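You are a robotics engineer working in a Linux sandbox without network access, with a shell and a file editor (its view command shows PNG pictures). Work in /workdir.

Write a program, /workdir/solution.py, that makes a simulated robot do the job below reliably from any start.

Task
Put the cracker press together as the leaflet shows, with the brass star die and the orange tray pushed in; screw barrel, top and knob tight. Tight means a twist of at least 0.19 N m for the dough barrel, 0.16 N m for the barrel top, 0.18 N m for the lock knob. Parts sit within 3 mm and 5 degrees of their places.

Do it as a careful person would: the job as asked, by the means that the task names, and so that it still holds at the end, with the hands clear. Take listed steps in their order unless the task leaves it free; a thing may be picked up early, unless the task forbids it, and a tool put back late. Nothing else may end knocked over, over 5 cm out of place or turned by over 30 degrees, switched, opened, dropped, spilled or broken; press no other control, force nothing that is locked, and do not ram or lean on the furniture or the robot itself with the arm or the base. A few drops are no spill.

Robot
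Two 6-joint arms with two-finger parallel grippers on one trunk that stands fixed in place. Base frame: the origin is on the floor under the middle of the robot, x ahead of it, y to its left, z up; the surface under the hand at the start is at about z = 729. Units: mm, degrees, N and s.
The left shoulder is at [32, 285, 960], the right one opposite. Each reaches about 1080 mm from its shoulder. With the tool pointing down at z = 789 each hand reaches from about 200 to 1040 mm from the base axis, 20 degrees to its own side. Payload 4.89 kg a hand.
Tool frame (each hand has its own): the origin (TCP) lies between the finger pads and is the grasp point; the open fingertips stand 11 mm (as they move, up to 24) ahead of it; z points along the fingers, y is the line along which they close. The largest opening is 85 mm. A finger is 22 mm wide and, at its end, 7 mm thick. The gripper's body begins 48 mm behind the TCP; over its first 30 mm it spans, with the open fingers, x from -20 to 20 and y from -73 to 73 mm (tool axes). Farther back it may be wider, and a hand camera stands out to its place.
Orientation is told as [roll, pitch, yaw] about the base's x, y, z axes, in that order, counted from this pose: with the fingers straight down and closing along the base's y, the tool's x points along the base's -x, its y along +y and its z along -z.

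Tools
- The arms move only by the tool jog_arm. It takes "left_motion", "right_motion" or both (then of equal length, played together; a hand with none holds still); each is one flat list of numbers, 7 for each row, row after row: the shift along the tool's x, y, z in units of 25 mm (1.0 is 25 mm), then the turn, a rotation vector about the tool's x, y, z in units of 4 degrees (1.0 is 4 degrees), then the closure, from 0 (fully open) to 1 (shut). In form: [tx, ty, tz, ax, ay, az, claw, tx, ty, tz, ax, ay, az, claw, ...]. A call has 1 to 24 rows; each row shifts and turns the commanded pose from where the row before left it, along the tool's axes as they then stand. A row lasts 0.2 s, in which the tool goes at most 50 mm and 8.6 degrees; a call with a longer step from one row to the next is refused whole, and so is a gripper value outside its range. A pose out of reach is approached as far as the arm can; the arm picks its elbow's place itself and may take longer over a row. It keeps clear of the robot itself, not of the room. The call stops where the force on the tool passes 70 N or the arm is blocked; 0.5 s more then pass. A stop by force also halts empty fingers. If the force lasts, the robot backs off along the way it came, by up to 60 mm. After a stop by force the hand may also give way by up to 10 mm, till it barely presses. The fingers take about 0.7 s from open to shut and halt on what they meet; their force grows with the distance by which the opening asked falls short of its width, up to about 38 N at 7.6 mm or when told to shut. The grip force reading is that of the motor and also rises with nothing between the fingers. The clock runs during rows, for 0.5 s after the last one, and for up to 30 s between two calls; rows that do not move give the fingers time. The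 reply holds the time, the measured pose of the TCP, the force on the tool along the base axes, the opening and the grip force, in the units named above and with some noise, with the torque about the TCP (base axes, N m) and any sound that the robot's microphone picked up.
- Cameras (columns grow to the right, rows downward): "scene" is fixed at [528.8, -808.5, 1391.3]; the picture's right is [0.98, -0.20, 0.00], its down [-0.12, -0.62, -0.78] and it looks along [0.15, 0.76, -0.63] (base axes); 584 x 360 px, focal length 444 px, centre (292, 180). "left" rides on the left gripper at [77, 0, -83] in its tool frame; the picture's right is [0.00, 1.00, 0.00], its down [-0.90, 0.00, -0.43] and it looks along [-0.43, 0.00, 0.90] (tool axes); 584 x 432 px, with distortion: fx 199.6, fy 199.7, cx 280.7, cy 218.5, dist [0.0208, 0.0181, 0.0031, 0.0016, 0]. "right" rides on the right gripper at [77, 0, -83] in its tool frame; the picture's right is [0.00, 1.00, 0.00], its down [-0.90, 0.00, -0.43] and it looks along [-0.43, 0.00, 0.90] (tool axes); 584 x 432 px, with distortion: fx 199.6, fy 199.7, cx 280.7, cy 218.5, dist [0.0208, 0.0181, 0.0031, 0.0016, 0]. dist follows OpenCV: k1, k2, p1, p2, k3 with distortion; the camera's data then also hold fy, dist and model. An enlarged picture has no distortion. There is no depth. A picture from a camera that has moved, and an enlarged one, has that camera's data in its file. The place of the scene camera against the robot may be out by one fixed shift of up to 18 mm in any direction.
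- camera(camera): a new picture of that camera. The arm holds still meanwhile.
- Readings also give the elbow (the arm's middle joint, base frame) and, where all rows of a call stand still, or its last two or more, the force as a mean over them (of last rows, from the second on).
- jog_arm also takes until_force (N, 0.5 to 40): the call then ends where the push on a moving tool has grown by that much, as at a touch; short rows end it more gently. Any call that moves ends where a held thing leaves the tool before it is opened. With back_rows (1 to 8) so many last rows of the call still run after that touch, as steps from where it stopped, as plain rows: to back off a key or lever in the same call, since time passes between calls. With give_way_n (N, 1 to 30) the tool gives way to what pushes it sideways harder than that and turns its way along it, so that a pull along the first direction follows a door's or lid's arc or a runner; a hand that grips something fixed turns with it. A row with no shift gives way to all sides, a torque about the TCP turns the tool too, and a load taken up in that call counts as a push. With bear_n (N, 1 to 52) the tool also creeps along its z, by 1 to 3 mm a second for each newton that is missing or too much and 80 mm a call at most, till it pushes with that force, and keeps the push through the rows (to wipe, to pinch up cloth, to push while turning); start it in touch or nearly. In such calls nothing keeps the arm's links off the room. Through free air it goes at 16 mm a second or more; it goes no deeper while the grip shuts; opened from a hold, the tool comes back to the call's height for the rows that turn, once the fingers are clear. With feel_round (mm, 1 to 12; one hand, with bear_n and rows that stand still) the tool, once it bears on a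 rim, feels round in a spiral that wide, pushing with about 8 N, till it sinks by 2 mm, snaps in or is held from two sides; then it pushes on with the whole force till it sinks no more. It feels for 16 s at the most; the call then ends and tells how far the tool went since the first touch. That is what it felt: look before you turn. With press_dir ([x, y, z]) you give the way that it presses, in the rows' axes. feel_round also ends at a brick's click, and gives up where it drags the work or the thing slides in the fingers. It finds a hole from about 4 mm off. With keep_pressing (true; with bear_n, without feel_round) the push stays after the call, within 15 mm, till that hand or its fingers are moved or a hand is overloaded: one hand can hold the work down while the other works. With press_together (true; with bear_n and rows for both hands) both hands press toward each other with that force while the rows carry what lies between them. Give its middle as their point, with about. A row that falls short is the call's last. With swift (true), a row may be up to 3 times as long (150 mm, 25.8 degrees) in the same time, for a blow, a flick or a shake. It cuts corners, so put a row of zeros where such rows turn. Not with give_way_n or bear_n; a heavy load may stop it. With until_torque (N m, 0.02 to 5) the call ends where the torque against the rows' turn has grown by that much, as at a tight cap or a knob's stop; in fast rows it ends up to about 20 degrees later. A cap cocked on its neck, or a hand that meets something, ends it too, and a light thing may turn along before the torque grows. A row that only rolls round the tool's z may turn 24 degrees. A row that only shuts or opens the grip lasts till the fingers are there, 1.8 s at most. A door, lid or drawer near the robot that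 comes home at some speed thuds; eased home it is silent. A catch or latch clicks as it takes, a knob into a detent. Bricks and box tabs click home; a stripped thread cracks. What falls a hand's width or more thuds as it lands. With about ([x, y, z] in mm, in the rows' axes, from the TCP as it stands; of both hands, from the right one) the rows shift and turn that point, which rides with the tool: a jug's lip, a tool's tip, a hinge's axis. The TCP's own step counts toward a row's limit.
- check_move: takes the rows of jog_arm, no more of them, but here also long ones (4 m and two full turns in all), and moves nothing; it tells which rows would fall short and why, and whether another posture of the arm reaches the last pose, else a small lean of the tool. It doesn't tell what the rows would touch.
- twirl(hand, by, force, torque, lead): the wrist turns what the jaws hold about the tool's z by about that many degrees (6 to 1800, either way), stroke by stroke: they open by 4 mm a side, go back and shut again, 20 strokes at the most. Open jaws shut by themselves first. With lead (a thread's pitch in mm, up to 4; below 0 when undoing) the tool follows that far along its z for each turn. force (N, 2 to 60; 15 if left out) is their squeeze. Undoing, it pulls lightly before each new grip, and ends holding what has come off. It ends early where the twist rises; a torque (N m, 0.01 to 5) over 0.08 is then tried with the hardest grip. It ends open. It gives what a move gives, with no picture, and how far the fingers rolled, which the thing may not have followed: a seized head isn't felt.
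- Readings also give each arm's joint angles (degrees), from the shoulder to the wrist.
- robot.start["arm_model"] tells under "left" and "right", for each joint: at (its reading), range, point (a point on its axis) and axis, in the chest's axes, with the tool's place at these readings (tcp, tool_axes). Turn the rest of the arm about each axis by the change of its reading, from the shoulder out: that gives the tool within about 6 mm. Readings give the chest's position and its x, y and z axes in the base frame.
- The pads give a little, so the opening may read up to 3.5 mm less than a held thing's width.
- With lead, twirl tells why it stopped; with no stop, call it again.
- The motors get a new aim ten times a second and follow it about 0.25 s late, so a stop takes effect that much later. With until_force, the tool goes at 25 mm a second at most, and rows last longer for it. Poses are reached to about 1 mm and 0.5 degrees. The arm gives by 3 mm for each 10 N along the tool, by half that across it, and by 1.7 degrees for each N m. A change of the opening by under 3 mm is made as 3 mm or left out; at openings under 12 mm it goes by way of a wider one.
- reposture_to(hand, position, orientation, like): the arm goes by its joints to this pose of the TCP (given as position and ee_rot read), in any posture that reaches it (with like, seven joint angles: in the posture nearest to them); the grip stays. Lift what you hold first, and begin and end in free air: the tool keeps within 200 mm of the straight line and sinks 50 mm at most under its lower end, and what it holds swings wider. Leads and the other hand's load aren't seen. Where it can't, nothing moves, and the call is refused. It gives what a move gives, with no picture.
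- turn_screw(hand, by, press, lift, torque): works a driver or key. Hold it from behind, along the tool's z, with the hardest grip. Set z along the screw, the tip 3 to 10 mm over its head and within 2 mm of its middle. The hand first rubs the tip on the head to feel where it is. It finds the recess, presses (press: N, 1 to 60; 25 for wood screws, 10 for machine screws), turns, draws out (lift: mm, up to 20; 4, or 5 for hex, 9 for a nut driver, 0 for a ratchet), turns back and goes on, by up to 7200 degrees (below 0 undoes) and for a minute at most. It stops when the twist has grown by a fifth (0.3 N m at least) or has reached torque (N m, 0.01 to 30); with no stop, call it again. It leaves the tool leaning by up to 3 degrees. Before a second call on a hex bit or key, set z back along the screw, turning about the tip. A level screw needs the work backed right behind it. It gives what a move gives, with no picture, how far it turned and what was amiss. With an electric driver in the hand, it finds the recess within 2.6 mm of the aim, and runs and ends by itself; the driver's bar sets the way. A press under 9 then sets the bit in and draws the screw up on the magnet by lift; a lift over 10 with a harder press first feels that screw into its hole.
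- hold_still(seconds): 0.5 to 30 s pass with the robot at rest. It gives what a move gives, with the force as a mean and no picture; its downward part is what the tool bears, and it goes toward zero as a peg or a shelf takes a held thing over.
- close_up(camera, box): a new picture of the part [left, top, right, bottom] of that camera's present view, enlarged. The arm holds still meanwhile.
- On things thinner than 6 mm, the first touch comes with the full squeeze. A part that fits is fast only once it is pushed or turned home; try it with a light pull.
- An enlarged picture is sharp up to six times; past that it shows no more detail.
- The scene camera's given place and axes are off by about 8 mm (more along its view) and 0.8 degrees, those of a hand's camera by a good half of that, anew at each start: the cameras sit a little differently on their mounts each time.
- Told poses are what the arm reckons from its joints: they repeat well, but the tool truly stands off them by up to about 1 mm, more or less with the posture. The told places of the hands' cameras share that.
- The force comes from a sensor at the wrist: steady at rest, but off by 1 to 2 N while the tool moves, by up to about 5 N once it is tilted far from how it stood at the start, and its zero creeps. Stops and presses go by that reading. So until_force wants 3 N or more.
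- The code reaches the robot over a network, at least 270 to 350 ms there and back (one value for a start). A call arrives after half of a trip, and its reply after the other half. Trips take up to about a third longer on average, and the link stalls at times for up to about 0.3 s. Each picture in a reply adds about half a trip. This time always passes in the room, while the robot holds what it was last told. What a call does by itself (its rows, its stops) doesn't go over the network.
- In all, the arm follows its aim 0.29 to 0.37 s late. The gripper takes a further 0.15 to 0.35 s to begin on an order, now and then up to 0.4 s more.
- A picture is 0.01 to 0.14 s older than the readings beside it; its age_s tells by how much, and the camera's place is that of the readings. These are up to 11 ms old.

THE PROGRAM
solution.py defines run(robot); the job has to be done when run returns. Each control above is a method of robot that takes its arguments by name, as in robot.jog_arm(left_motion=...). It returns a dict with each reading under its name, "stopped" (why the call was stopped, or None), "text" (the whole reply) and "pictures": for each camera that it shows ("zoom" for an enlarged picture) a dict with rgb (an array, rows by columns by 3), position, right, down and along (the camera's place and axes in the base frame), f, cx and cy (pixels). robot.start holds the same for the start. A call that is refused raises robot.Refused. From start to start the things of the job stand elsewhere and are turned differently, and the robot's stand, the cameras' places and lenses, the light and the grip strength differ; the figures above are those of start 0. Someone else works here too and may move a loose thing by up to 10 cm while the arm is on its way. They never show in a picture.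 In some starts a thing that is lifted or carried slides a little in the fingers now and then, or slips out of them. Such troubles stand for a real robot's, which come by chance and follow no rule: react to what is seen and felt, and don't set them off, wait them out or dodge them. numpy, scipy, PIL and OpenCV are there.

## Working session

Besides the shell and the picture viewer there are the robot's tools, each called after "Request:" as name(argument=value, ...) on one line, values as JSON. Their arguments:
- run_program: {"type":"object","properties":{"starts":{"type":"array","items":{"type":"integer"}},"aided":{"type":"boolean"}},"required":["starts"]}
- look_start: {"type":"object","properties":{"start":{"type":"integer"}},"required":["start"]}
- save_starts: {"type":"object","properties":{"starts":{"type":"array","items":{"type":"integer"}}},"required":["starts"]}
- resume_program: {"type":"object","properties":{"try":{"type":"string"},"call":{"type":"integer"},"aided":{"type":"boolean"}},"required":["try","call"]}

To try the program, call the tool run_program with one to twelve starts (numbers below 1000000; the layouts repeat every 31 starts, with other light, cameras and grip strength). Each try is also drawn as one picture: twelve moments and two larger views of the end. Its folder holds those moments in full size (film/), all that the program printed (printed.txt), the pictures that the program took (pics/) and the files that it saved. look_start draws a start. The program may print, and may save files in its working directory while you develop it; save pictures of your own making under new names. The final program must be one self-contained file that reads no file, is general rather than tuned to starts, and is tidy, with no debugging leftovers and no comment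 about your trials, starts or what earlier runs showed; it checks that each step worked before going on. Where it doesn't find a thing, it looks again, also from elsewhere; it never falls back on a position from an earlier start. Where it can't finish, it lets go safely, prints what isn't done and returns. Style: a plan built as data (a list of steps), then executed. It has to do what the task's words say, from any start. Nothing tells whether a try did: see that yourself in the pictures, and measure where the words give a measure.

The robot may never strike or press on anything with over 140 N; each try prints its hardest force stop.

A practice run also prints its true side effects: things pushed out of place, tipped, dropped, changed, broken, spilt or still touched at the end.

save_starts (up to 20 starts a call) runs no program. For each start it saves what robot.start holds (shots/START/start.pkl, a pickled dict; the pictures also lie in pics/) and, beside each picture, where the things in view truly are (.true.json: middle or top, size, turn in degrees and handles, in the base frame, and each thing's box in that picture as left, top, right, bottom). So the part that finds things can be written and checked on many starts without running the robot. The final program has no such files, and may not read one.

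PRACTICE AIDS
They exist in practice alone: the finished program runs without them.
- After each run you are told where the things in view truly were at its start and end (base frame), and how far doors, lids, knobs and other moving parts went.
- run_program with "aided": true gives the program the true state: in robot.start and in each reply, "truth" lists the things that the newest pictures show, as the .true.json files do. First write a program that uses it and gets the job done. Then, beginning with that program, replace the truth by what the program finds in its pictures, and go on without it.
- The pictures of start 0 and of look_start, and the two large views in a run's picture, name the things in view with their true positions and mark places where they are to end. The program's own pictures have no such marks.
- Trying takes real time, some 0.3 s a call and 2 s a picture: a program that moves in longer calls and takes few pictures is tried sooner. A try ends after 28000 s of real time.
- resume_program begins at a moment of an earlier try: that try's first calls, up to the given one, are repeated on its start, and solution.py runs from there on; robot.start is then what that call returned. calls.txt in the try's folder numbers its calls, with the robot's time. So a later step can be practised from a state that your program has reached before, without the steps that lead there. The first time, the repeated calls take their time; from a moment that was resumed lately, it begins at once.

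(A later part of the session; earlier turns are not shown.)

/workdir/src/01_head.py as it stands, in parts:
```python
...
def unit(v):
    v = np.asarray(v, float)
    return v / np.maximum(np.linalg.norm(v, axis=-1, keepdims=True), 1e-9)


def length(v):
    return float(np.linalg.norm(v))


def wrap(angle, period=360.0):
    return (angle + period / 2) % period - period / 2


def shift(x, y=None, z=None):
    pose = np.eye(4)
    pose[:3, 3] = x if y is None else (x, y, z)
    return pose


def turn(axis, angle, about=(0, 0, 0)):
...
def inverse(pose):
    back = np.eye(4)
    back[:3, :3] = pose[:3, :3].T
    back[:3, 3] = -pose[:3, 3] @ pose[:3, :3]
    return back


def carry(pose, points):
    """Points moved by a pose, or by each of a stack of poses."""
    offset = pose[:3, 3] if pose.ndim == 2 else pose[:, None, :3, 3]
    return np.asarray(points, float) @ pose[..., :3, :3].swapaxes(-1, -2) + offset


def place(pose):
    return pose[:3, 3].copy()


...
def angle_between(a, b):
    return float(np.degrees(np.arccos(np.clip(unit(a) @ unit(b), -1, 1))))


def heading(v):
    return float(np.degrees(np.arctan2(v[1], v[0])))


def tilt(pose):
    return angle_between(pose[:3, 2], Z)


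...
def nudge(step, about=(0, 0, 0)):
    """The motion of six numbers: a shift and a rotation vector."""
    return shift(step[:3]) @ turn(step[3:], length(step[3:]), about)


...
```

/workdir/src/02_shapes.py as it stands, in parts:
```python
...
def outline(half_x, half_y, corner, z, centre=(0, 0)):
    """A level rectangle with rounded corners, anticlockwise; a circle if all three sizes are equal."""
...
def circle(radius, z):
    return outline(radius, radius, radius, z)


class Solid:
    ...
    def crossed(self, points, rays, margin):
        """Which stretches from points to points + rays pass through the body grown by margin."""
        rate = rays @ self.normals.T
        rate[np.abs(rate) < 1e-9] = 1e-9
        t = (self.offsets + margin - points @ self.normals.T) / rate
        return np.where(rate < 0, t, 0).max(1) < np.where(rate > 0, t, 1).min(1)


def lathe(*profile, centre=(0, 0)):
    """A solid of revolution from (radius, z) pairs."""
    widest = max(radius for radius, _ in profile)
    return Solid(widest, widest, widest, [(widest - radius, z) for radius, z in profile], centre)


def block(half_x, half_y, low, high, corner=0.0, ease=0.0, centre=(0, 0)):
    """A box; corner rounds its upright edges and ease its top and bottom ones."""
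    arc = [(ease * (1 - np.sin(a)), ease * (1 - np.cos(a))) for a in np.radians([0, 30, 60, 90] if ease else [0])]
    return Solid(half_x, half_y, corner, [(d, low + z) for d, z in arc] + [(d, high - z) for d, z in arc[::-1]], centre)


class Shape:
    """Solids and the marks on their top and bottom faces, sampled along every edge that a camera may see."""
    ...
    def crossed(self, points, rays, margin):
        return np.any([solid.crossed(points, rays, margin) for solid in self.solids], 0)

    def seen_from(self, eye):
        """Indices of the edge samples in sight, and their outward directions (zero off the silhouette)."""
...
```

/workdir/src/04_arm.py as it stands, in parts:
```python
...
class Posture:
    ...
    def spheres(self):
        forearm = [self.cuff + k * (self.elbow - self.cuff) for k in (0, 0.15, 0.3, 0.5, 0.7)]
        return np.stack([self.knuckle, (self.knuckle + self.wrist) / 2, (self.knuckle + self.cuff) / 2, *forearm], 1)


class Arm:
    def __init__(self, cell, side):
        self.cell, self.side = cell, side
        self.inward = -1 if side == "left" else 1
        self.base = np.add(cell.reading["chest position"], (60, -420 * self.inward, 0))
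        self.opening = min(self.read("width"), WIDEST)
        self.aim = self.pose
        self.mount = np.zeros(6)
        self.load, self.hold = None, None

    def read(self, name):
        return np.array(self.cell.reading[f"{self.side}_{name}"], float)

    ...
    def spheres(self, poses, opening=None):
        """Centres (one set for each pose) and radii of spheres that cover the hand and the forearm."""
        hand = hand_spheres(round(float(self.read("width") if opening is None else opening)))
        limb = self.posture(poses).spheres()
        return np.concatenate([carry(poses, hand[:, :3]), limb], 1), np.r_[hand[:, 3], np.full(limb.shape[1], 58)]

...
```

View /workdir/tmp/a.png

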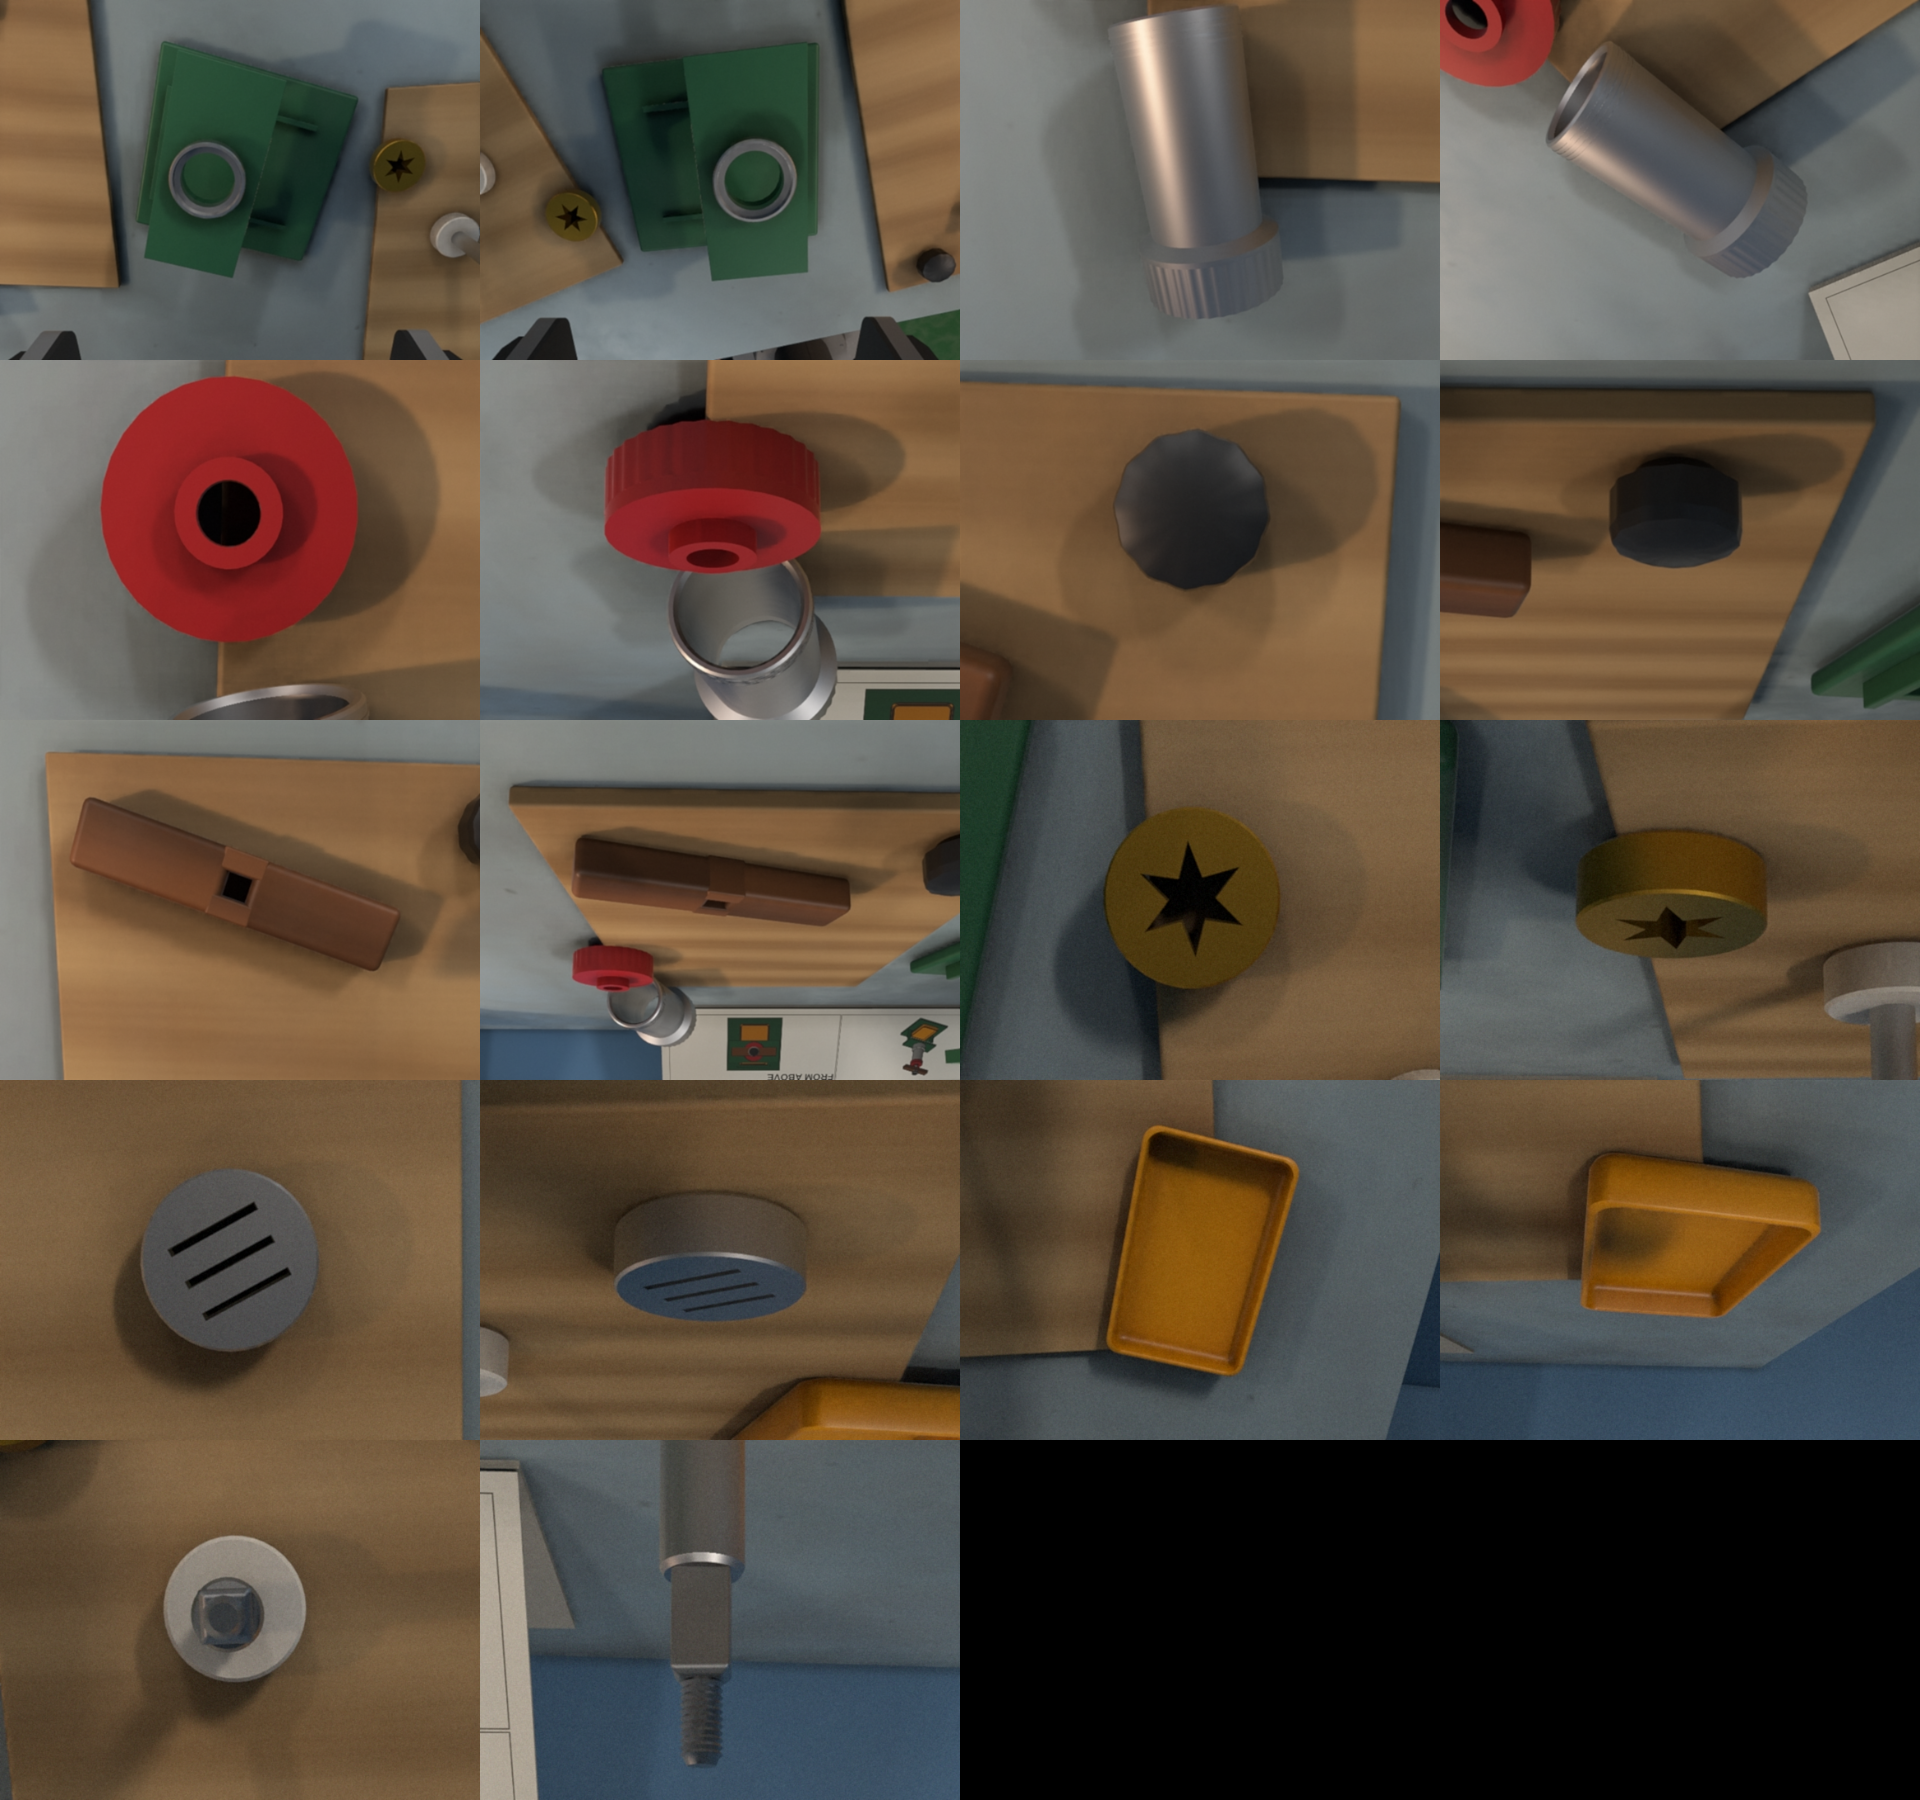

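```bash
cd /workdir && cat > src/03_things.py <<'EOF'
# ------------------------------------------------------------------ things
# Each thing's frame has its origin under its axis and z up; the stand's front is its -y.

STAR = np.array([(r * np.cos(a), r * np.sin(a), 0) for r, a in zip([13.2, 5] * 6, np.radians(np.arange(0, 360, 30)))])
DIE = lathe((19.4, 0), (20, 0.6), (20, 12.4), (19.4, 13))
BOARD = Shape([block(100, 140, 0, 8)], spacing=8)
SHAPES = {
    "stand": Shape([block(70, 75, 2, 12, 2.6, 2.5, (0, -20)), block(66, 32, 70, 80), lathe((23.7, 80), (23.7, 91)),
                    block(43, 2.6, 12, 22, centre=(0, 41.6)),
                    *[lathe((9, 12), (9, 70), centre=(x, 0)) for x in (-56, 56)],
                    *[block(2, 54.3, 12, 16.5, centre=(x, -15.4)) for x in (-41.2, 41.2)]], spacing=4),
    "tray": Shape([block(38, 58, 0, 18, 7, 1.5)], [outline(35, 55, 4, 18)]),
    "top": Shape([lathe((27, 0), (27, 16)), lathe((11, 16), (11, 22))], [circle(6.4, 22)], [circle(22.5, 0)]),
    "star die": Shape([DIE], [STAR + 13 * Z], [STAR], spacing=1.5),
    "handle": Shape([block(58, 12, 0, 16, 3.1, 3)], [outline(4.6, 4.6, 0, 16)], [outline(4.6, 4.6, 0, 0)]),
    "knob": Shape([lathe((9, 0), (9, 3)), lathe((13.6, 3), (13.6, 15), (8, 16.4), (1, 17))], [], [circle(3.2, 0)],
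                  spacing=1.5),
    "left board": BOARD,
    "right board": BOARD,
    "leaflet": Shape([block(210, 148, -2, 0, centre=(0, 148))], spacing=10),
    "barrel": Shape([lathe((28, 0), (28, 22), (22, 26)), lathe((22, 26), (22, 100))],
                    [circle(19, 100)], [circle(24.5, 0)]),
    "plunger": Shape([lathe((18.2, 0), (18.2, 13)), lathe((6, 13), (6, 104)), lathe((4.8, 104), (4.8, 118)),
                      lathe((3, 118), (3, 131))]),
    "ribbon die": Shape([DIE], [outline(11, 0.8, 0, 13, (0, y)) for y in (-8, 0, 8)]),
}

# Colours as the logarithms of brightness, red over green and blue over green: their means and spreads.
WOOD = (4.55, 0.23, -0.35), (0.5, 0.06, 0.08)
TINTS = {
    "table": ((4.75, -0.08, 0.02), (0.6, 0.1, 0.1)),
    "stand": ((3.85, -0.57, -0.31), (0.6, 0.18, 0.13)),
    "tray": ((4.3, 0.43, -1.4), (0.6, 0.13, 0.3)),
    "top": ((4.0, 1.2, 0.04), (0.6, 0.3, 0.15)),
    "star die": ((3.95, 0.19, -0.9), (0.55, 0.11, 0.22)),
    "handle": ((4.05, 0.39, -0.3), (0.45, 0.07, 0.08)),
    "knob": ((3.55, 0.0, 0.0), (0.35, 0.11, 0.11)),
    "left board": WOOD,
    "right board": WOOD,
    "leaflet": ((4.95, 0.03, -0.06), (0.5, 0.06, 0.06)),
    "barrel": ((4.6, 0.0, 0.0), (0.7, 0.13, 0.16)),
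    "plunger": ((4.75, 0.04, -0.06), (0.6, 0.08, 0.1)),
    "ribbon die": ((4.45, -0.04, 0.05), (0.4, 0.1, 0.13)),
}

# The tilts at which each thing may rest.
RESTS = {"stand": (0,), "tray": (0,), "top": (0, 18, 90, 160, 180), "star die": (0, 22, 90), "handle": (0, 90),
         "knob": (0, 35, 90, 145, 180), "left board": (0,), "right board": (0,), "leaflet": (60,),
         "barrel": (0, 94, 180), "plunger": (0, 76, 97), "ribbon die": (0, 22)}


class Trouble(Exception):
    """Something went otherwise than planned; the step may be tried again."""


class Thing:
    def __init__(self, name):
        self.name = name
        self.shape = SHAPES[name]
        self.pose = None

    @property
    def middle(self):
        return carry(self.pose, self.shape.middle)


class Cell:
    """The robot, its latest readings and what is known of the table."""

    def __init__(self, robot):
        self.robot = robot
        self.reading = robot.start
        self.lenses = robot.start["pictures"]
        self.arms = [Arm(self, "left"), Arm(self, "right")]
        self.things = {name: Thing(name) for name in SHAPES}
        self.table = 730.0

    def call(self, control, **arguments):
        reply = getattr(self.robot, control)(**arguments)
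        if "left_position" in reply:
            self.reading = reply
        return reply

    def obstacles(self, ignore=()):
        held = [arm.load for arm in self.arms]
        return [t for t in self.things.values() if t.pose is not None and t not in ignore and t not in held]

    def clearance(self, centres, radii, ignore=(), enough=60.0):
        """For each set of spheres, its distance to the table and the things on it, up to enough."""
        gaps = np.minimum(centres[..., 2] - self.table - radii, enough)
        radii = np.broadcast_to(radii, gaps.shape)
        for thing in self.obstacles(ignore):
            near = ((centres - thing.middle) ** 2).sum(-1) < (thing.shape.radius + radii + enough) ** 2
            if near.any():
                distance = thing.shape.distance(carry(inverse(thing.pose), centres[near]))
                gaps[near] = np.minimum(gaps[near], distance - radii[near])
        return gaps.min(-1)


EOF
sed -i 's/        self.mount = np.zeros(6)/        self.mount, self.cast = np.zeros(6), np.zeros(3)/' src/04_arm.py
cat > src/05_vision.py <<'EOF'

# ------------------------------------------------------------------ vision

FREE = (20, 20, 20, 25, 25, 25)
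LEVEL = (20, 20, 20, 0.01, 0.01, 25)
SLIDING = (20, 20, 0.3, 0.01, 0.01, 25)


def sample(image, spots):
    """The image at an array of (column, row) spots."""
    spots = np.asarray(spots, np.float32)
    flat = np.resize(spots, (spots.size // 2000 + 1, 1000, 2))
    values = cv2.remap(image, flat, None, cv2.INTER_LINEAR, borderMode=cv2.BORDER_REPLICATE)
    return values.reshape(-1, 3)[:spots.size // 2].reshape(*spots.shape[:-1], 3)


class View:
    """An undistorted picture from a hand's camera."""

    def __init__(self, picture, arm):
        self.arm = arm
        self.f, self.centre = picture["f"], np.array([picture["cx"], picture["cy"]]) - 0.5
        self.told = shift(picture["position"])
        self.told[:3, :3] = Rotation.from_matrix(np.c_[picture["right"], picture["down"], picture["along"]]).as_matrix()
        r, g, b = cv2.split(np.log(cv2.GaussianBlur(np.asarray(picture["rgb"], np.float32), (0, 0), 0.9) + 8))
        self.tones = cv2.merge([(r + g + b) / 3, r - g, b - g])
        self.size = np.array(r.shape[::-1])
        self.faint = max(0.012, 2.5 * np.median(np.linalg.norm(np.diff(self.tones[::9], axis=1), axis=2)))
        arms = [a.spheres(a.pose[None]) for a in arm.cell.arms]
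        arms = np.vstack([np.c_[centres[0], radii + 1.5] for centres, radii in arms])
        self.arms = arms[carry(inverse(self.told), arms[:, :3])[:, 2] > arms[:, 3]]

    @property
    def camera(self):
        return self.told @ nudge(self.arm.mount)

    def scale(self, point):
        """Pixels to the mm at a point."""
        return self.f / max(carry(inverse(self.camera), point)[2], 20)

    def project(self, points):
        local = carry(inverse(self.camera), points)
        return local[..., :2] / np.maximum(local[..., 2:], 1) * self.f + self.centre

    def frames(self, spots):
        return ((spots > 3) & (spots < self.size - 4)).all(-1)

    def shows(self, points, thing=None):
        """Which points are in the picture and hidden neither by an arm nor by any other thing."""
        shown = self.frames(self.project(points))
        eye, points = place(self.camera), points[shown]
        rays, centres = points - eye, self.arms[:, :3] - eye
        along = unit(rays) @ centres.T
        nearest = np.minimum(along, np.linalg.norm(rays, axis=1)[:, None])
        clear = ((centres ** 2).sum(1) + nearest * (nearest - 2 * along) > self.arms[:, 3] ** 2).all(1)
        for other in self.arm.cell.things.values():
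            if other is not thing and other.pose is not None and other.shape.height > 10:
                near = clear & (np.linalg.norm(np.cross(unit(rays), other.middle - eye), axis=1) < other.shape.radius)
                if near.any():
                    local = carry(inverse(other.pose), np.vstack([eye, points[near]]))
                    clear[near] = ~other.shape.crossed(local[1:], local[0] - local[1:], 0.3)
        shown[shown] = clear
        return shown

    def likeness(self, name, tones):
        """How much tones look like a thing, from 0 to 1."""
        mean, spread = TINTS[name]
        return np.exp(-0.5 * (((tones - self.arm.cast - mean) / spread) ** 2).sum(-1))

    def ridges(self, slack):
        """For eight directions, a map of how clear an edge runs that way within slack pixels."""
        small = cv2.resize(self.tones, None, fx=2 / slack, fy=2 / slack, interpolation=cv2.INTER_AREA)
        down, right = np.gradient(small, axis=(0, 1))
        xx, xy, yy = [cv2.transform(a * b, np.ones((1, 3))) for a, b in ((right, right), (right, down), (down, down))]
        power = xx + yy + 1e-9
        clear = power / (power + 0.04 ** 2)
        maps = []
        for c, s in zip(np.cos(np.arange(8) * np.pi / 8).tolist(), np.sin(np.arange(8) * np.pi / 8).tolist()):
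            aligned = np.maximum(4 * (s * s * xx - 2 * s * c * xy + c * c * yy) / power - 3, 0)
            maps.append(cv2.blur(cv2.dilate(clear * aligned, np.ones((3, 3), np.uint8)), (3, 3)))
        return np.array(maps)


class Tracing:
    """The edges of a thing that one view would show, and the edges that the picture has near them."""

    def __init__(self, view, thing, pose):
        self.view, self.thing = view, thing
        shape = thing.shape
        index, out = shape.seen_from(carry(inverse(pose), place(view.camera)))
        weights = shape.share[index] * np.where(out.any(1), 1, 0.5)
        shown = view.shows(carry(pose, shape.points[index]), thing)
        self.points, self.tangents, self.out = shape.points[index[shown]], shape.tangents[index[shown]], out[shown]
        self.weights = weights[shown] / weights.sum()
        self.rim = self.out.any(1)
        self.scale = view.scale(carry(pose, self.points.mean(0))) if shown.any() else 1
        self.sigma = np.hypot(0.8, 0.3 * self.scale)

    def measure(self, pose, reach):
        """Find the four likeliest edges within reach mm across each sample."""
        view, points = self.view, carry(pose, self.points)
        spots = view.project(points)
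        along = unit(view.project(carry(pose, self.points + 0.1 * self.tangents)) - spots)
        across = along[:, ::-1] * (-1, 1)
        across[((view.project(carry(pose, self.points + self.out)) - spots) * across).sum(1) < 0] *= -1
        span = int(np.clip(reach * self.scale, 3, 50)) + 3
        lines = spots[:, None] + np.arange(-span, span + 1)[:, None] * across[:, None]
        aside = np.clip(0.6 * self.scale, 1.3, 4) * along[:, None]
        tones = sample(view.tones, [lines - aside, lines, lines + aside]).mean(0)
        slope = np.linalg.norm(np.diff(tones, axis=1) * (1, 1.4, 1.2), axis=2)
        before, peak, after = slope[:, 1:-3], slope[:, 2:-2], slope[:, 3:-1]
        offsets = np.arange(2.5 - span, span - 2) + 0.5 * (after - before) / np.maximum(2 * peak - before - after, 1e-6)
        clear = (peak >= before) * (peak > after) * peak ** 2 / (peak ** 2 + view.faint ** 2)
        like = np.sqrt(view.likeness(self.thing.name, tones))
        apt = np.where(self.rim[:, None], (0.15 + like[:, :-5]) * (1 - 0.6 * like[:, 5:]), 0.6) * clear * peak ** 0.3
        best = np.argsort(-apt, axis=1)[:, :4]
        self.offsets, self.clear, self.apt = (np.take_along_axis(a, best, 1) for a in (offsets, clear, apt))
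        self.inner = like[:, span - 3]
        camera = view.camera
        local = carry(inverse(camera), points)
        pull = np.c_[across, -(across * local[:, :2]).sum(1) / local[:, 2]] * view.f / local[:, 2:]
        self.by_mount = -np.c_[pull, np.radians(np.cross(local, pull))]
        pull = pull @ camera[:3, :3].T
        self.by_pose = np.c_[pull, np.radians(np.cross(points - carry(pose, self.thing.shape.middle), pull))]

    def targets(self, expected, reach):
        """Where each sample's edge likely lies, given where it is expected, and the weight that this deserves."""
        sigma = max(self.sigma, 0.5 * reach * self.scale)
        odds = self.apt * np.exp(-0.5 * ((self.offsets - expected[:, None]) / sigma) ** 2) + 1e-12
        total = odds.sum(1)
        return (odds * self.offsets).sum(1) / total, 20 * self.weights * total / (total + 0.1) / self.sigma ** 2

    def agreement(self):
        """The shares of the edges that are found in place, and of the outline that has the thing's colour."""
        found = (self.clear * np.exp(-0.25 * (self.offsets / self.sigma) ** 2)).max(1)
        return np.average(found, weights=self.weights), np.average(self.inner, weights=self.weights * self.rim + 1e-9)


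def trace(thing, pose, views):
    middle = carry(pose, thing.shape.middle)
    views = [v for v in views if (np.abs(v.project(middle) - v.size / 2) < v.size / 2 + thing.shape.radius * v.scale(middle)).all()]
    tracings = [Tracing(view, thing, pose) for view in views]
    return [tracing for tracing in tracings if tracing.weights.sum() > 0.12]


def fit(thing, pose, views, leeway=FREE, reach=6.0, calibrate=False):
    """Draw a pose to the edges in the views, within leeway (mm and degrees); with calibrate, the cameras too."""
    arms = views[0].arm.cell.arms if calibrate else []
    stiffness = np.diag(np.r_[leeway, (3, 3, 6, 0.5, 0.5, 0.5) * len(arms)] ** -2.0)
    state = np.concatenate([np.zeros(6), *[arm.mount for arm in arms]])
    for k, reach in enumerate(np.geomspace(reach, 0.7, 6)):
        if k % 2 == 0:
            tracings = trace(thing, pose, views)
        slopes = []
        for tracing in tracings:
            tracing.measure(pose, reach)
            slopes.append(np.hstack([tracing.by_pose] + [tracing.by_mount * (arm is tracing.view.arm) for arm in arms]))
        step = np.zeros(len(state))
        for narrowing in (1, 0.9, 0.8, 0.7, 0.6):
            matrix, vector = stiffness.copy(), -stiffness @ state
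            for tracing, slope in zip(tracings, slopes):
                targets, weights = tracing.targets(slope @ step, reach * narrowing)
                matrix += slope.T @ (slope * weights[:, None])
                vector += slope.T @ (targets * weights)
            step = np.linalg.solve(matrix, vector)
        state += step
        pose = nudge(step[:6], carry(pose, thing.shape.middle)) @ pose
        for arm, mount in zip(arms, state[6:].reshape(-1, 6)):
            arm.mount = mount.copy()
    return pose


def quality(thing, pose, views):
    """How well the views bear a pose out, from 0 to 1."""
    tracings = trace(thing, pose, views)
    for tracing in tracings:
        tracing.measure(pose, 1)
    shares = np.array([tracing.weights.sum() for tracing in tracings])
    edges, colour = shares @ np.reshape([tracing.agreement() for tracing in tracings], (-1, 2)) / (shares.sum() + 0.02)
    return edges * min(1, 0.2 + 1.6 * colour)


def likely_spots(thing, views, low, high, pitch, most):
    """The points of a level grid between two corners where the views best show a thing's colour, set off from the table."""
    grid = np.moveaxis(np.mgrid[low[0]:high[0]:pitch, low[1]:high[1]:pitch, low[2]:low[2] + 0.5], 0, -1)[:, :, 0]
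    votes, voters = np.zeros((2, *grid.shape[:2]))
    for view in views:
        spots = view.project(grid)
        tones, framed = sample(view.tones, spots), view.frames(spots)
        window = (int(max(3, thing.shape.radius / pitch)),) * 2
        contrast = np.maximum(cv2.blur(tones ** 2, window) - cv2.blur(tones, window) ** 2, 0).sum(2)
        votes += framed * view.likeness(thing.name, tones) * contrast / (contrast + 0.005)
        voters += framed
    votes = ndimage.gaussian_filter(votes / (voters + 0.3), 0.5 * thing.shape.solids[0].corners[:, 1].std() / pitch).ravel()
    best = np.argsort(-votes)[:most]
    best = best[votes[best] > 0.25 * votes.max()]
    return grid.reshape(-1, 3)[best], votes[best] / (votes.max() + 1e-9)


def outline_scores(view, ridges, shape, turns, spots):
    """For each turn of a shape about its first solid and each spot for that, how much of its outline lies on edges."""
    points = shape.points - shape.solids[0].middle
    eyes = (place(view.camera) - spots.mean(0)) @ turns
    a, b = (eyes @ side.T > (points * side).sum(1) for side in (shape.left, shape.right))
    running = np.cumsum(shape.share * np.where(a != b, 1, 0.5 * (shape.sharp & a)), axis=1)
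    index = np.array([np.searchsorted(row, row[-1] * np.arange(0.01, 1, 0.02)) for row in running])
    points, tangents = points[index] @ turns.swapaxes(1, 2), shape.tangents[index] @ turns.swapaxes(1, 2)
    along = view.project(points + spots.mean(0) + tangents) - view.project(points + spots.mean(0))
    way = np.round(np.arctan2(along[..., 1], along[..., 0]) * 8 / np.pi).astype(int) % 8
    size = np.array(ridges.shape[:0:-1])
    pixels = view.project(points + spots[:, None, None])
    framed = view.frames(pixels)
    pixels = np.clip((pixels + 0.5) * size / view.size, 0, size - 1).astype(int)
    return np.where(framed, ridges[way, pixels[..., 1], pixels[..., 0]], 0.2).mean(2)


def guesses(thing, views, low, high, pitch):
    """Rough poses of a thing that rests somewhere between two corners of the table, the likeliest first."""
    shape, table = thing.shape, views[0].arm.cell.table
    anchor = shape.solids[0].middle
    ridges = functools.cache(lambda view: view.ridges(max(2, 0.8 * pitch * view.scale(np.r_[(low + high) / 2, table]))))
    poses, scores = [], []
    for rest in RESTS[thing.name]:
        turns = np.array([turn(Z, yaw) @ turn(X, rest) for yaw in np.arange(0, 360, np.clip(600 / shape.radius, 3, 20))])
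        height = table + 4 - carry(turns[0], shape.corners - anchor)[:, 2].min()
        spots, votes = likely_spots(thing, views, np.r_[low, height], high, pitch, 900)
        patches = np.unique((spots[:, :2] - low) // 130, axis=0, return_inverse=True)[1].ravel()
        for patch in np.unique(patches):
            some = spots[patches == patch]
            nearest = sorted(views, key=lambda v: np.abs(v.project(some.mean(0)) / v.size - 0.5).max())[:3]
            score = np.mean([outline_scores(view, ridges(view), shape, turns[:, :3, :3], some) for view in nearest], 0)
            scores += list(score.max(1) * votes[patches == patch] ** 0.2)
            poses += [shift(spot) @ turns[k] @ shift(-anchor) for spot, k in zip(some, score.argmax(1))]
    chosen = []
    for k in np.argsort(scores)[::-1][:300]:
        if all(length(carry(poses[k] - pose, shape.middle)) > 2.5 * pitch
               or angle_between(poses[k][:3, 2], pose[:3, 2]) > 25 for pose in chosen):
            chosen.append(poses[k])
            yield poses[k]


def search(thing, views, low, high, leeway=FREE):
    """The best pose of a thing between two corners of the table, and its quality."""
    pitch = np.clip(thing.shape.radius / 10, 3, 8)
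    rough = itertools.islice(guesses(thing, views, np.asarray(low, float), np.asarray(high, float), pitch), 6)
    poses = [fit(thing, pose, views, leeway, 1.6 * pitch) for pose in rough]
    return max(((pose, quality(thing, pose, views)) for pose in poses), key=lambda found: found[1], default=(None, 0))

EOF
cat > dev/off.py <<'EOF'
import pickle,glob,time,sys,os
os.environ.setdefault('OMP_NUM_THREADS','1'); os.environ.setdefault('OPENBLAS_NUM_THREADS','1')
for f in sorted(glob.glob('/workdir/src/0*.py')): exec(compile(open(f).read(),f,'exec'))
np.set_printoptions(precision=2,suppress=True,linewidth=200)
TN={'stand':'press stand','tray':'catch tray','top':'barrel top','handle':'plunger handle','knob':'lock knob','barrel':'dough barrel','left board':'press parts board','right board':'press parts board','leaflet':'press leaflet'}
class Fake:
    def __init__(s,r): s.start=dict(r,pictures={})
def load(s):
    L=pickle.load(open(glob.glob(f'/workdir/runs/02[56]_start{s}/log.pkl')[0] if isinstance(s,int) else s,'rb'))
    cell=Cell(Fake(L[0]['reading'])); vs=[]
    for e in L:
        cell.reading=e['reading']; v=View(e['pic'],cell.arms[e['side']=='right']); v.rgb=np.asarray(e['pic']['rgb']); v.e=e; vs.append(v)
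    return cell,vs
def truth(vs,name,near):
    c=[t for v in vs for t in v.e['truth'] if t['name']==TN.get(name,name) and 'centre' in t]
    return min(c,key=lambda t:length(t['centre']-near)) if c else None
def overlay(v,items,gain=1.3):
    im=np.clip(v.rgb*gain,0,255).astype(np.uint8)
    for thing,pose in items:
        for t in trace(thing,pose,[v]):
            for u,r in zip(v.project(carry(pose,t.points)),t.rim):
                cv2.circle(im,tuple(int(x) for x in u*16),8,(255,255,0) if r else (0,255,255),-1,cv2.LINE_AA,4)
    return im
def crop(v,thing,pose,size=240,r=None):
    m=carry(pose,thing.shape.middle); c=v.project(m); r=(r or thing.shape.radius*1.25)*v.scale(m); k=size/2/r
    M=np.array([[k,0,size/2-k*c[0]],[0,k,size/2-k*c[1]]])
    im=cv2.warpAffine(np.clip(v.rgb*1.3,0,255).astype(np.uint8),M,(size,size),flags=cv2.INTER_CUBIC)
    for t in trace(thing,pose,[v]):
        for u,r in zip(v.project(carry(pose,t.points))*k+M[:,2],t.rim):
            cv2.circle(im,tuple(int(x) for x in u*16),8,(255,255,0) if r else (0,255,255),-1,cv2.LINE_AA,4)
    return im
def grid(ims,out='/workdir/tmp/a.png',cols=3):
    h,w=max(i.shape[0] for i in ims),max(i.shape[1] for i in ims)
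    ims=[cv2.copyMakeBorder(i,0,h-i.shape[0],0,w-i.shape[1],0) for i in ims]
    while len(ims)%cols: ims.append(ims[0]*0)
    cv2.imwrite(out,np.vstack([np.hstack(ims[i:i+cols]) for i in range(0,len(ims),cols)])[...,::-1])
EOF
cat > dev/v1.py <<'EOF'
exec(open('/workdir/dev/off.py').read())
ims=[]
for s in map(int,sys.argv[1:]):
    cell,vs=load(s); sv=vs[:8]+vs[13:21]; cv=vs[8:13]+vs[21:]
    st=cell.things['stand']; t0=time.time()
    pose,q=search(st,sv,(520,-480),(1080,600),LEVEL); t1=time.time()
    pose=fit(st,pose,vs,LEVEL,10,True); pose=fit(st,pose,vs,LEVEL,3,True); st.pose=pose; cell.table=pose[2,3]
    T=truth(vs,'stand',st.middle)
    print(s,'stand q0 %.2f'%q,st.middle-T['centre'],round(wrap(heading(pose[:3,0])-T['yaw']),1),np.array([quality(st,pose,[v]) for v in cv]),cell.arms[0].mount,cell.arms[1].mount,'%.1f %.1f'%(t1-t0,time.time()-t1))
    for arm in cell.arms:
        g=np.vstack([v.tones[::8,::8].reshape(-1,3) for v in vs if v.arm is arm]); g=g[vs[0].likeness('table',g+vs[0].arm.cast)>0.2]
        arm.cast=(np.median(g,0)-TINTS['table'][0])*(0,1,1)
    for n,th in cell.things.items():
        if n=='stand': continue
        t0=time.time(); lo,hi=[520,-480],[1080,600]
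        if n=='left board': lo[1]=st.middle[1]
        if n=='right board': hi[1]=st.middle[1]
        if n=='leaflet': lo,hi=(980,st.middle[1]-150),(1150,st.middle[1]+150)
        pose,q=search(th,sv,lo,hi,LEVEL if 'board' in n else FREE); th.pose=pose
        T=truth(vs,n,th.middle)
        print('   %-12s q %.2f'%(n,q),th.middle-T['centre'] if T else None,'tilt %.0f/%s'%(tilt(pose),T and T.get('tilt')),'%.1fs'%(time.time()-t0))
        v=min(sv,key=lambda v:np.abs(v.project(th.middle)/v.size-.5).max()); ims.append(crop(v,th,pose,170))
grid(ims,cols=11)
EOF
python dev/v1.py 93 95
```

```text
93 stand q0 0.69 [-0.5  -0.33  0.09] -0.4 [0.88 0.89 0.83 0.82 0.88 0.89 0.87 0.88 0.83 0.87] [-1.59 -1.25  5.32 -0.06  0.11  0.52] [-0.5  -3.29  8.88 -0.22 -0.18 -0.13] 2.8 0.9
   tray         q 0.72 [ 1.45  0.4  -1.16] tilt 6/0 1.0s
   top          q 0.80 [-0.93 -0.01  0.19] tilt 1/0 1.5s
   star die     q 0.84 [-0.64  0.36  0.56] tilt 4/0 1.2s
   handle       q 0.83 [-0.74  0.23  2.6 ] tilt 13/12 0.4s
   knob         q 0.81 [-0.65  0.13  0.42] tilt 15/0 1.5s
   left board   q 0.84 [ 0.13  0.88 -0.32] tilt 0/0 1.8s
   right board  q 0.86 [-0.5  -0.18 -0.04] tilt 0/0 1.6s
   leaflet      q 0.86 [-23.41   0.34   0.7 ] tilt 60/0 1.6s
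   barrel       q 0.76 [-0.4  -0.17 -0.14] tilt 95/94 2.2s
   plunger      q 0.83 [-0.88  0.59  1.44] tilt 0/0 2.2s
   ribbon die   q 0.81 [-0.62  0.63  0.72] tilt 3/0 1.4s
95 stand q0 0.65 [-0.54  0.01  2.18] -0.5 [0.82 0.64 0.78 0.76 0.82 0.8  0.83 0.78 0.78 0.84] [ 1.52 -0.48 -1.61  0.29  0.6   0.21] [ 1.37 -1.99 -5.33  0.08  0.03  0.02] 2.6 1.0
   tray         q 0.70 [-0.3   0.01  2.2 ] tilt 4/0 1.0s
   top          q 0.79 [-0.37 -0.88  2.19] tilt 3/0 1.3s
   star die     q 0.82 [-1.13 -0.3   1.89] tilt 4/0 1.2s
   handle       q 0.80 [-1.75 -0.35  3.06] tilt 3/0 0.7s
   knob         q 0.75 [-1.18  0.15  0.7 ] tilt 135/41 1.5s
   left board   q 0.84 [-0.48  0.91  1.92] tilt 0/0 1.6s
   right board  q 0.86 [-1.33 -0.01  1.62] tilt 0/0 1.6s
   leaflet      q 0.91 [-24.13   2.9    2.05] tilt 60/0 1.6s
   barrel       q 0.78 [-2.43 -0.09  2.25] tilt 94/94 2.0s
   plunger      q 0.78 [-0.81 -0.38  2.6 ] tilt 75/75 2.2s
   ribbon die   q 0.79 [-1.11 -0.02  2.34] tilt 4/0 1.3s
```

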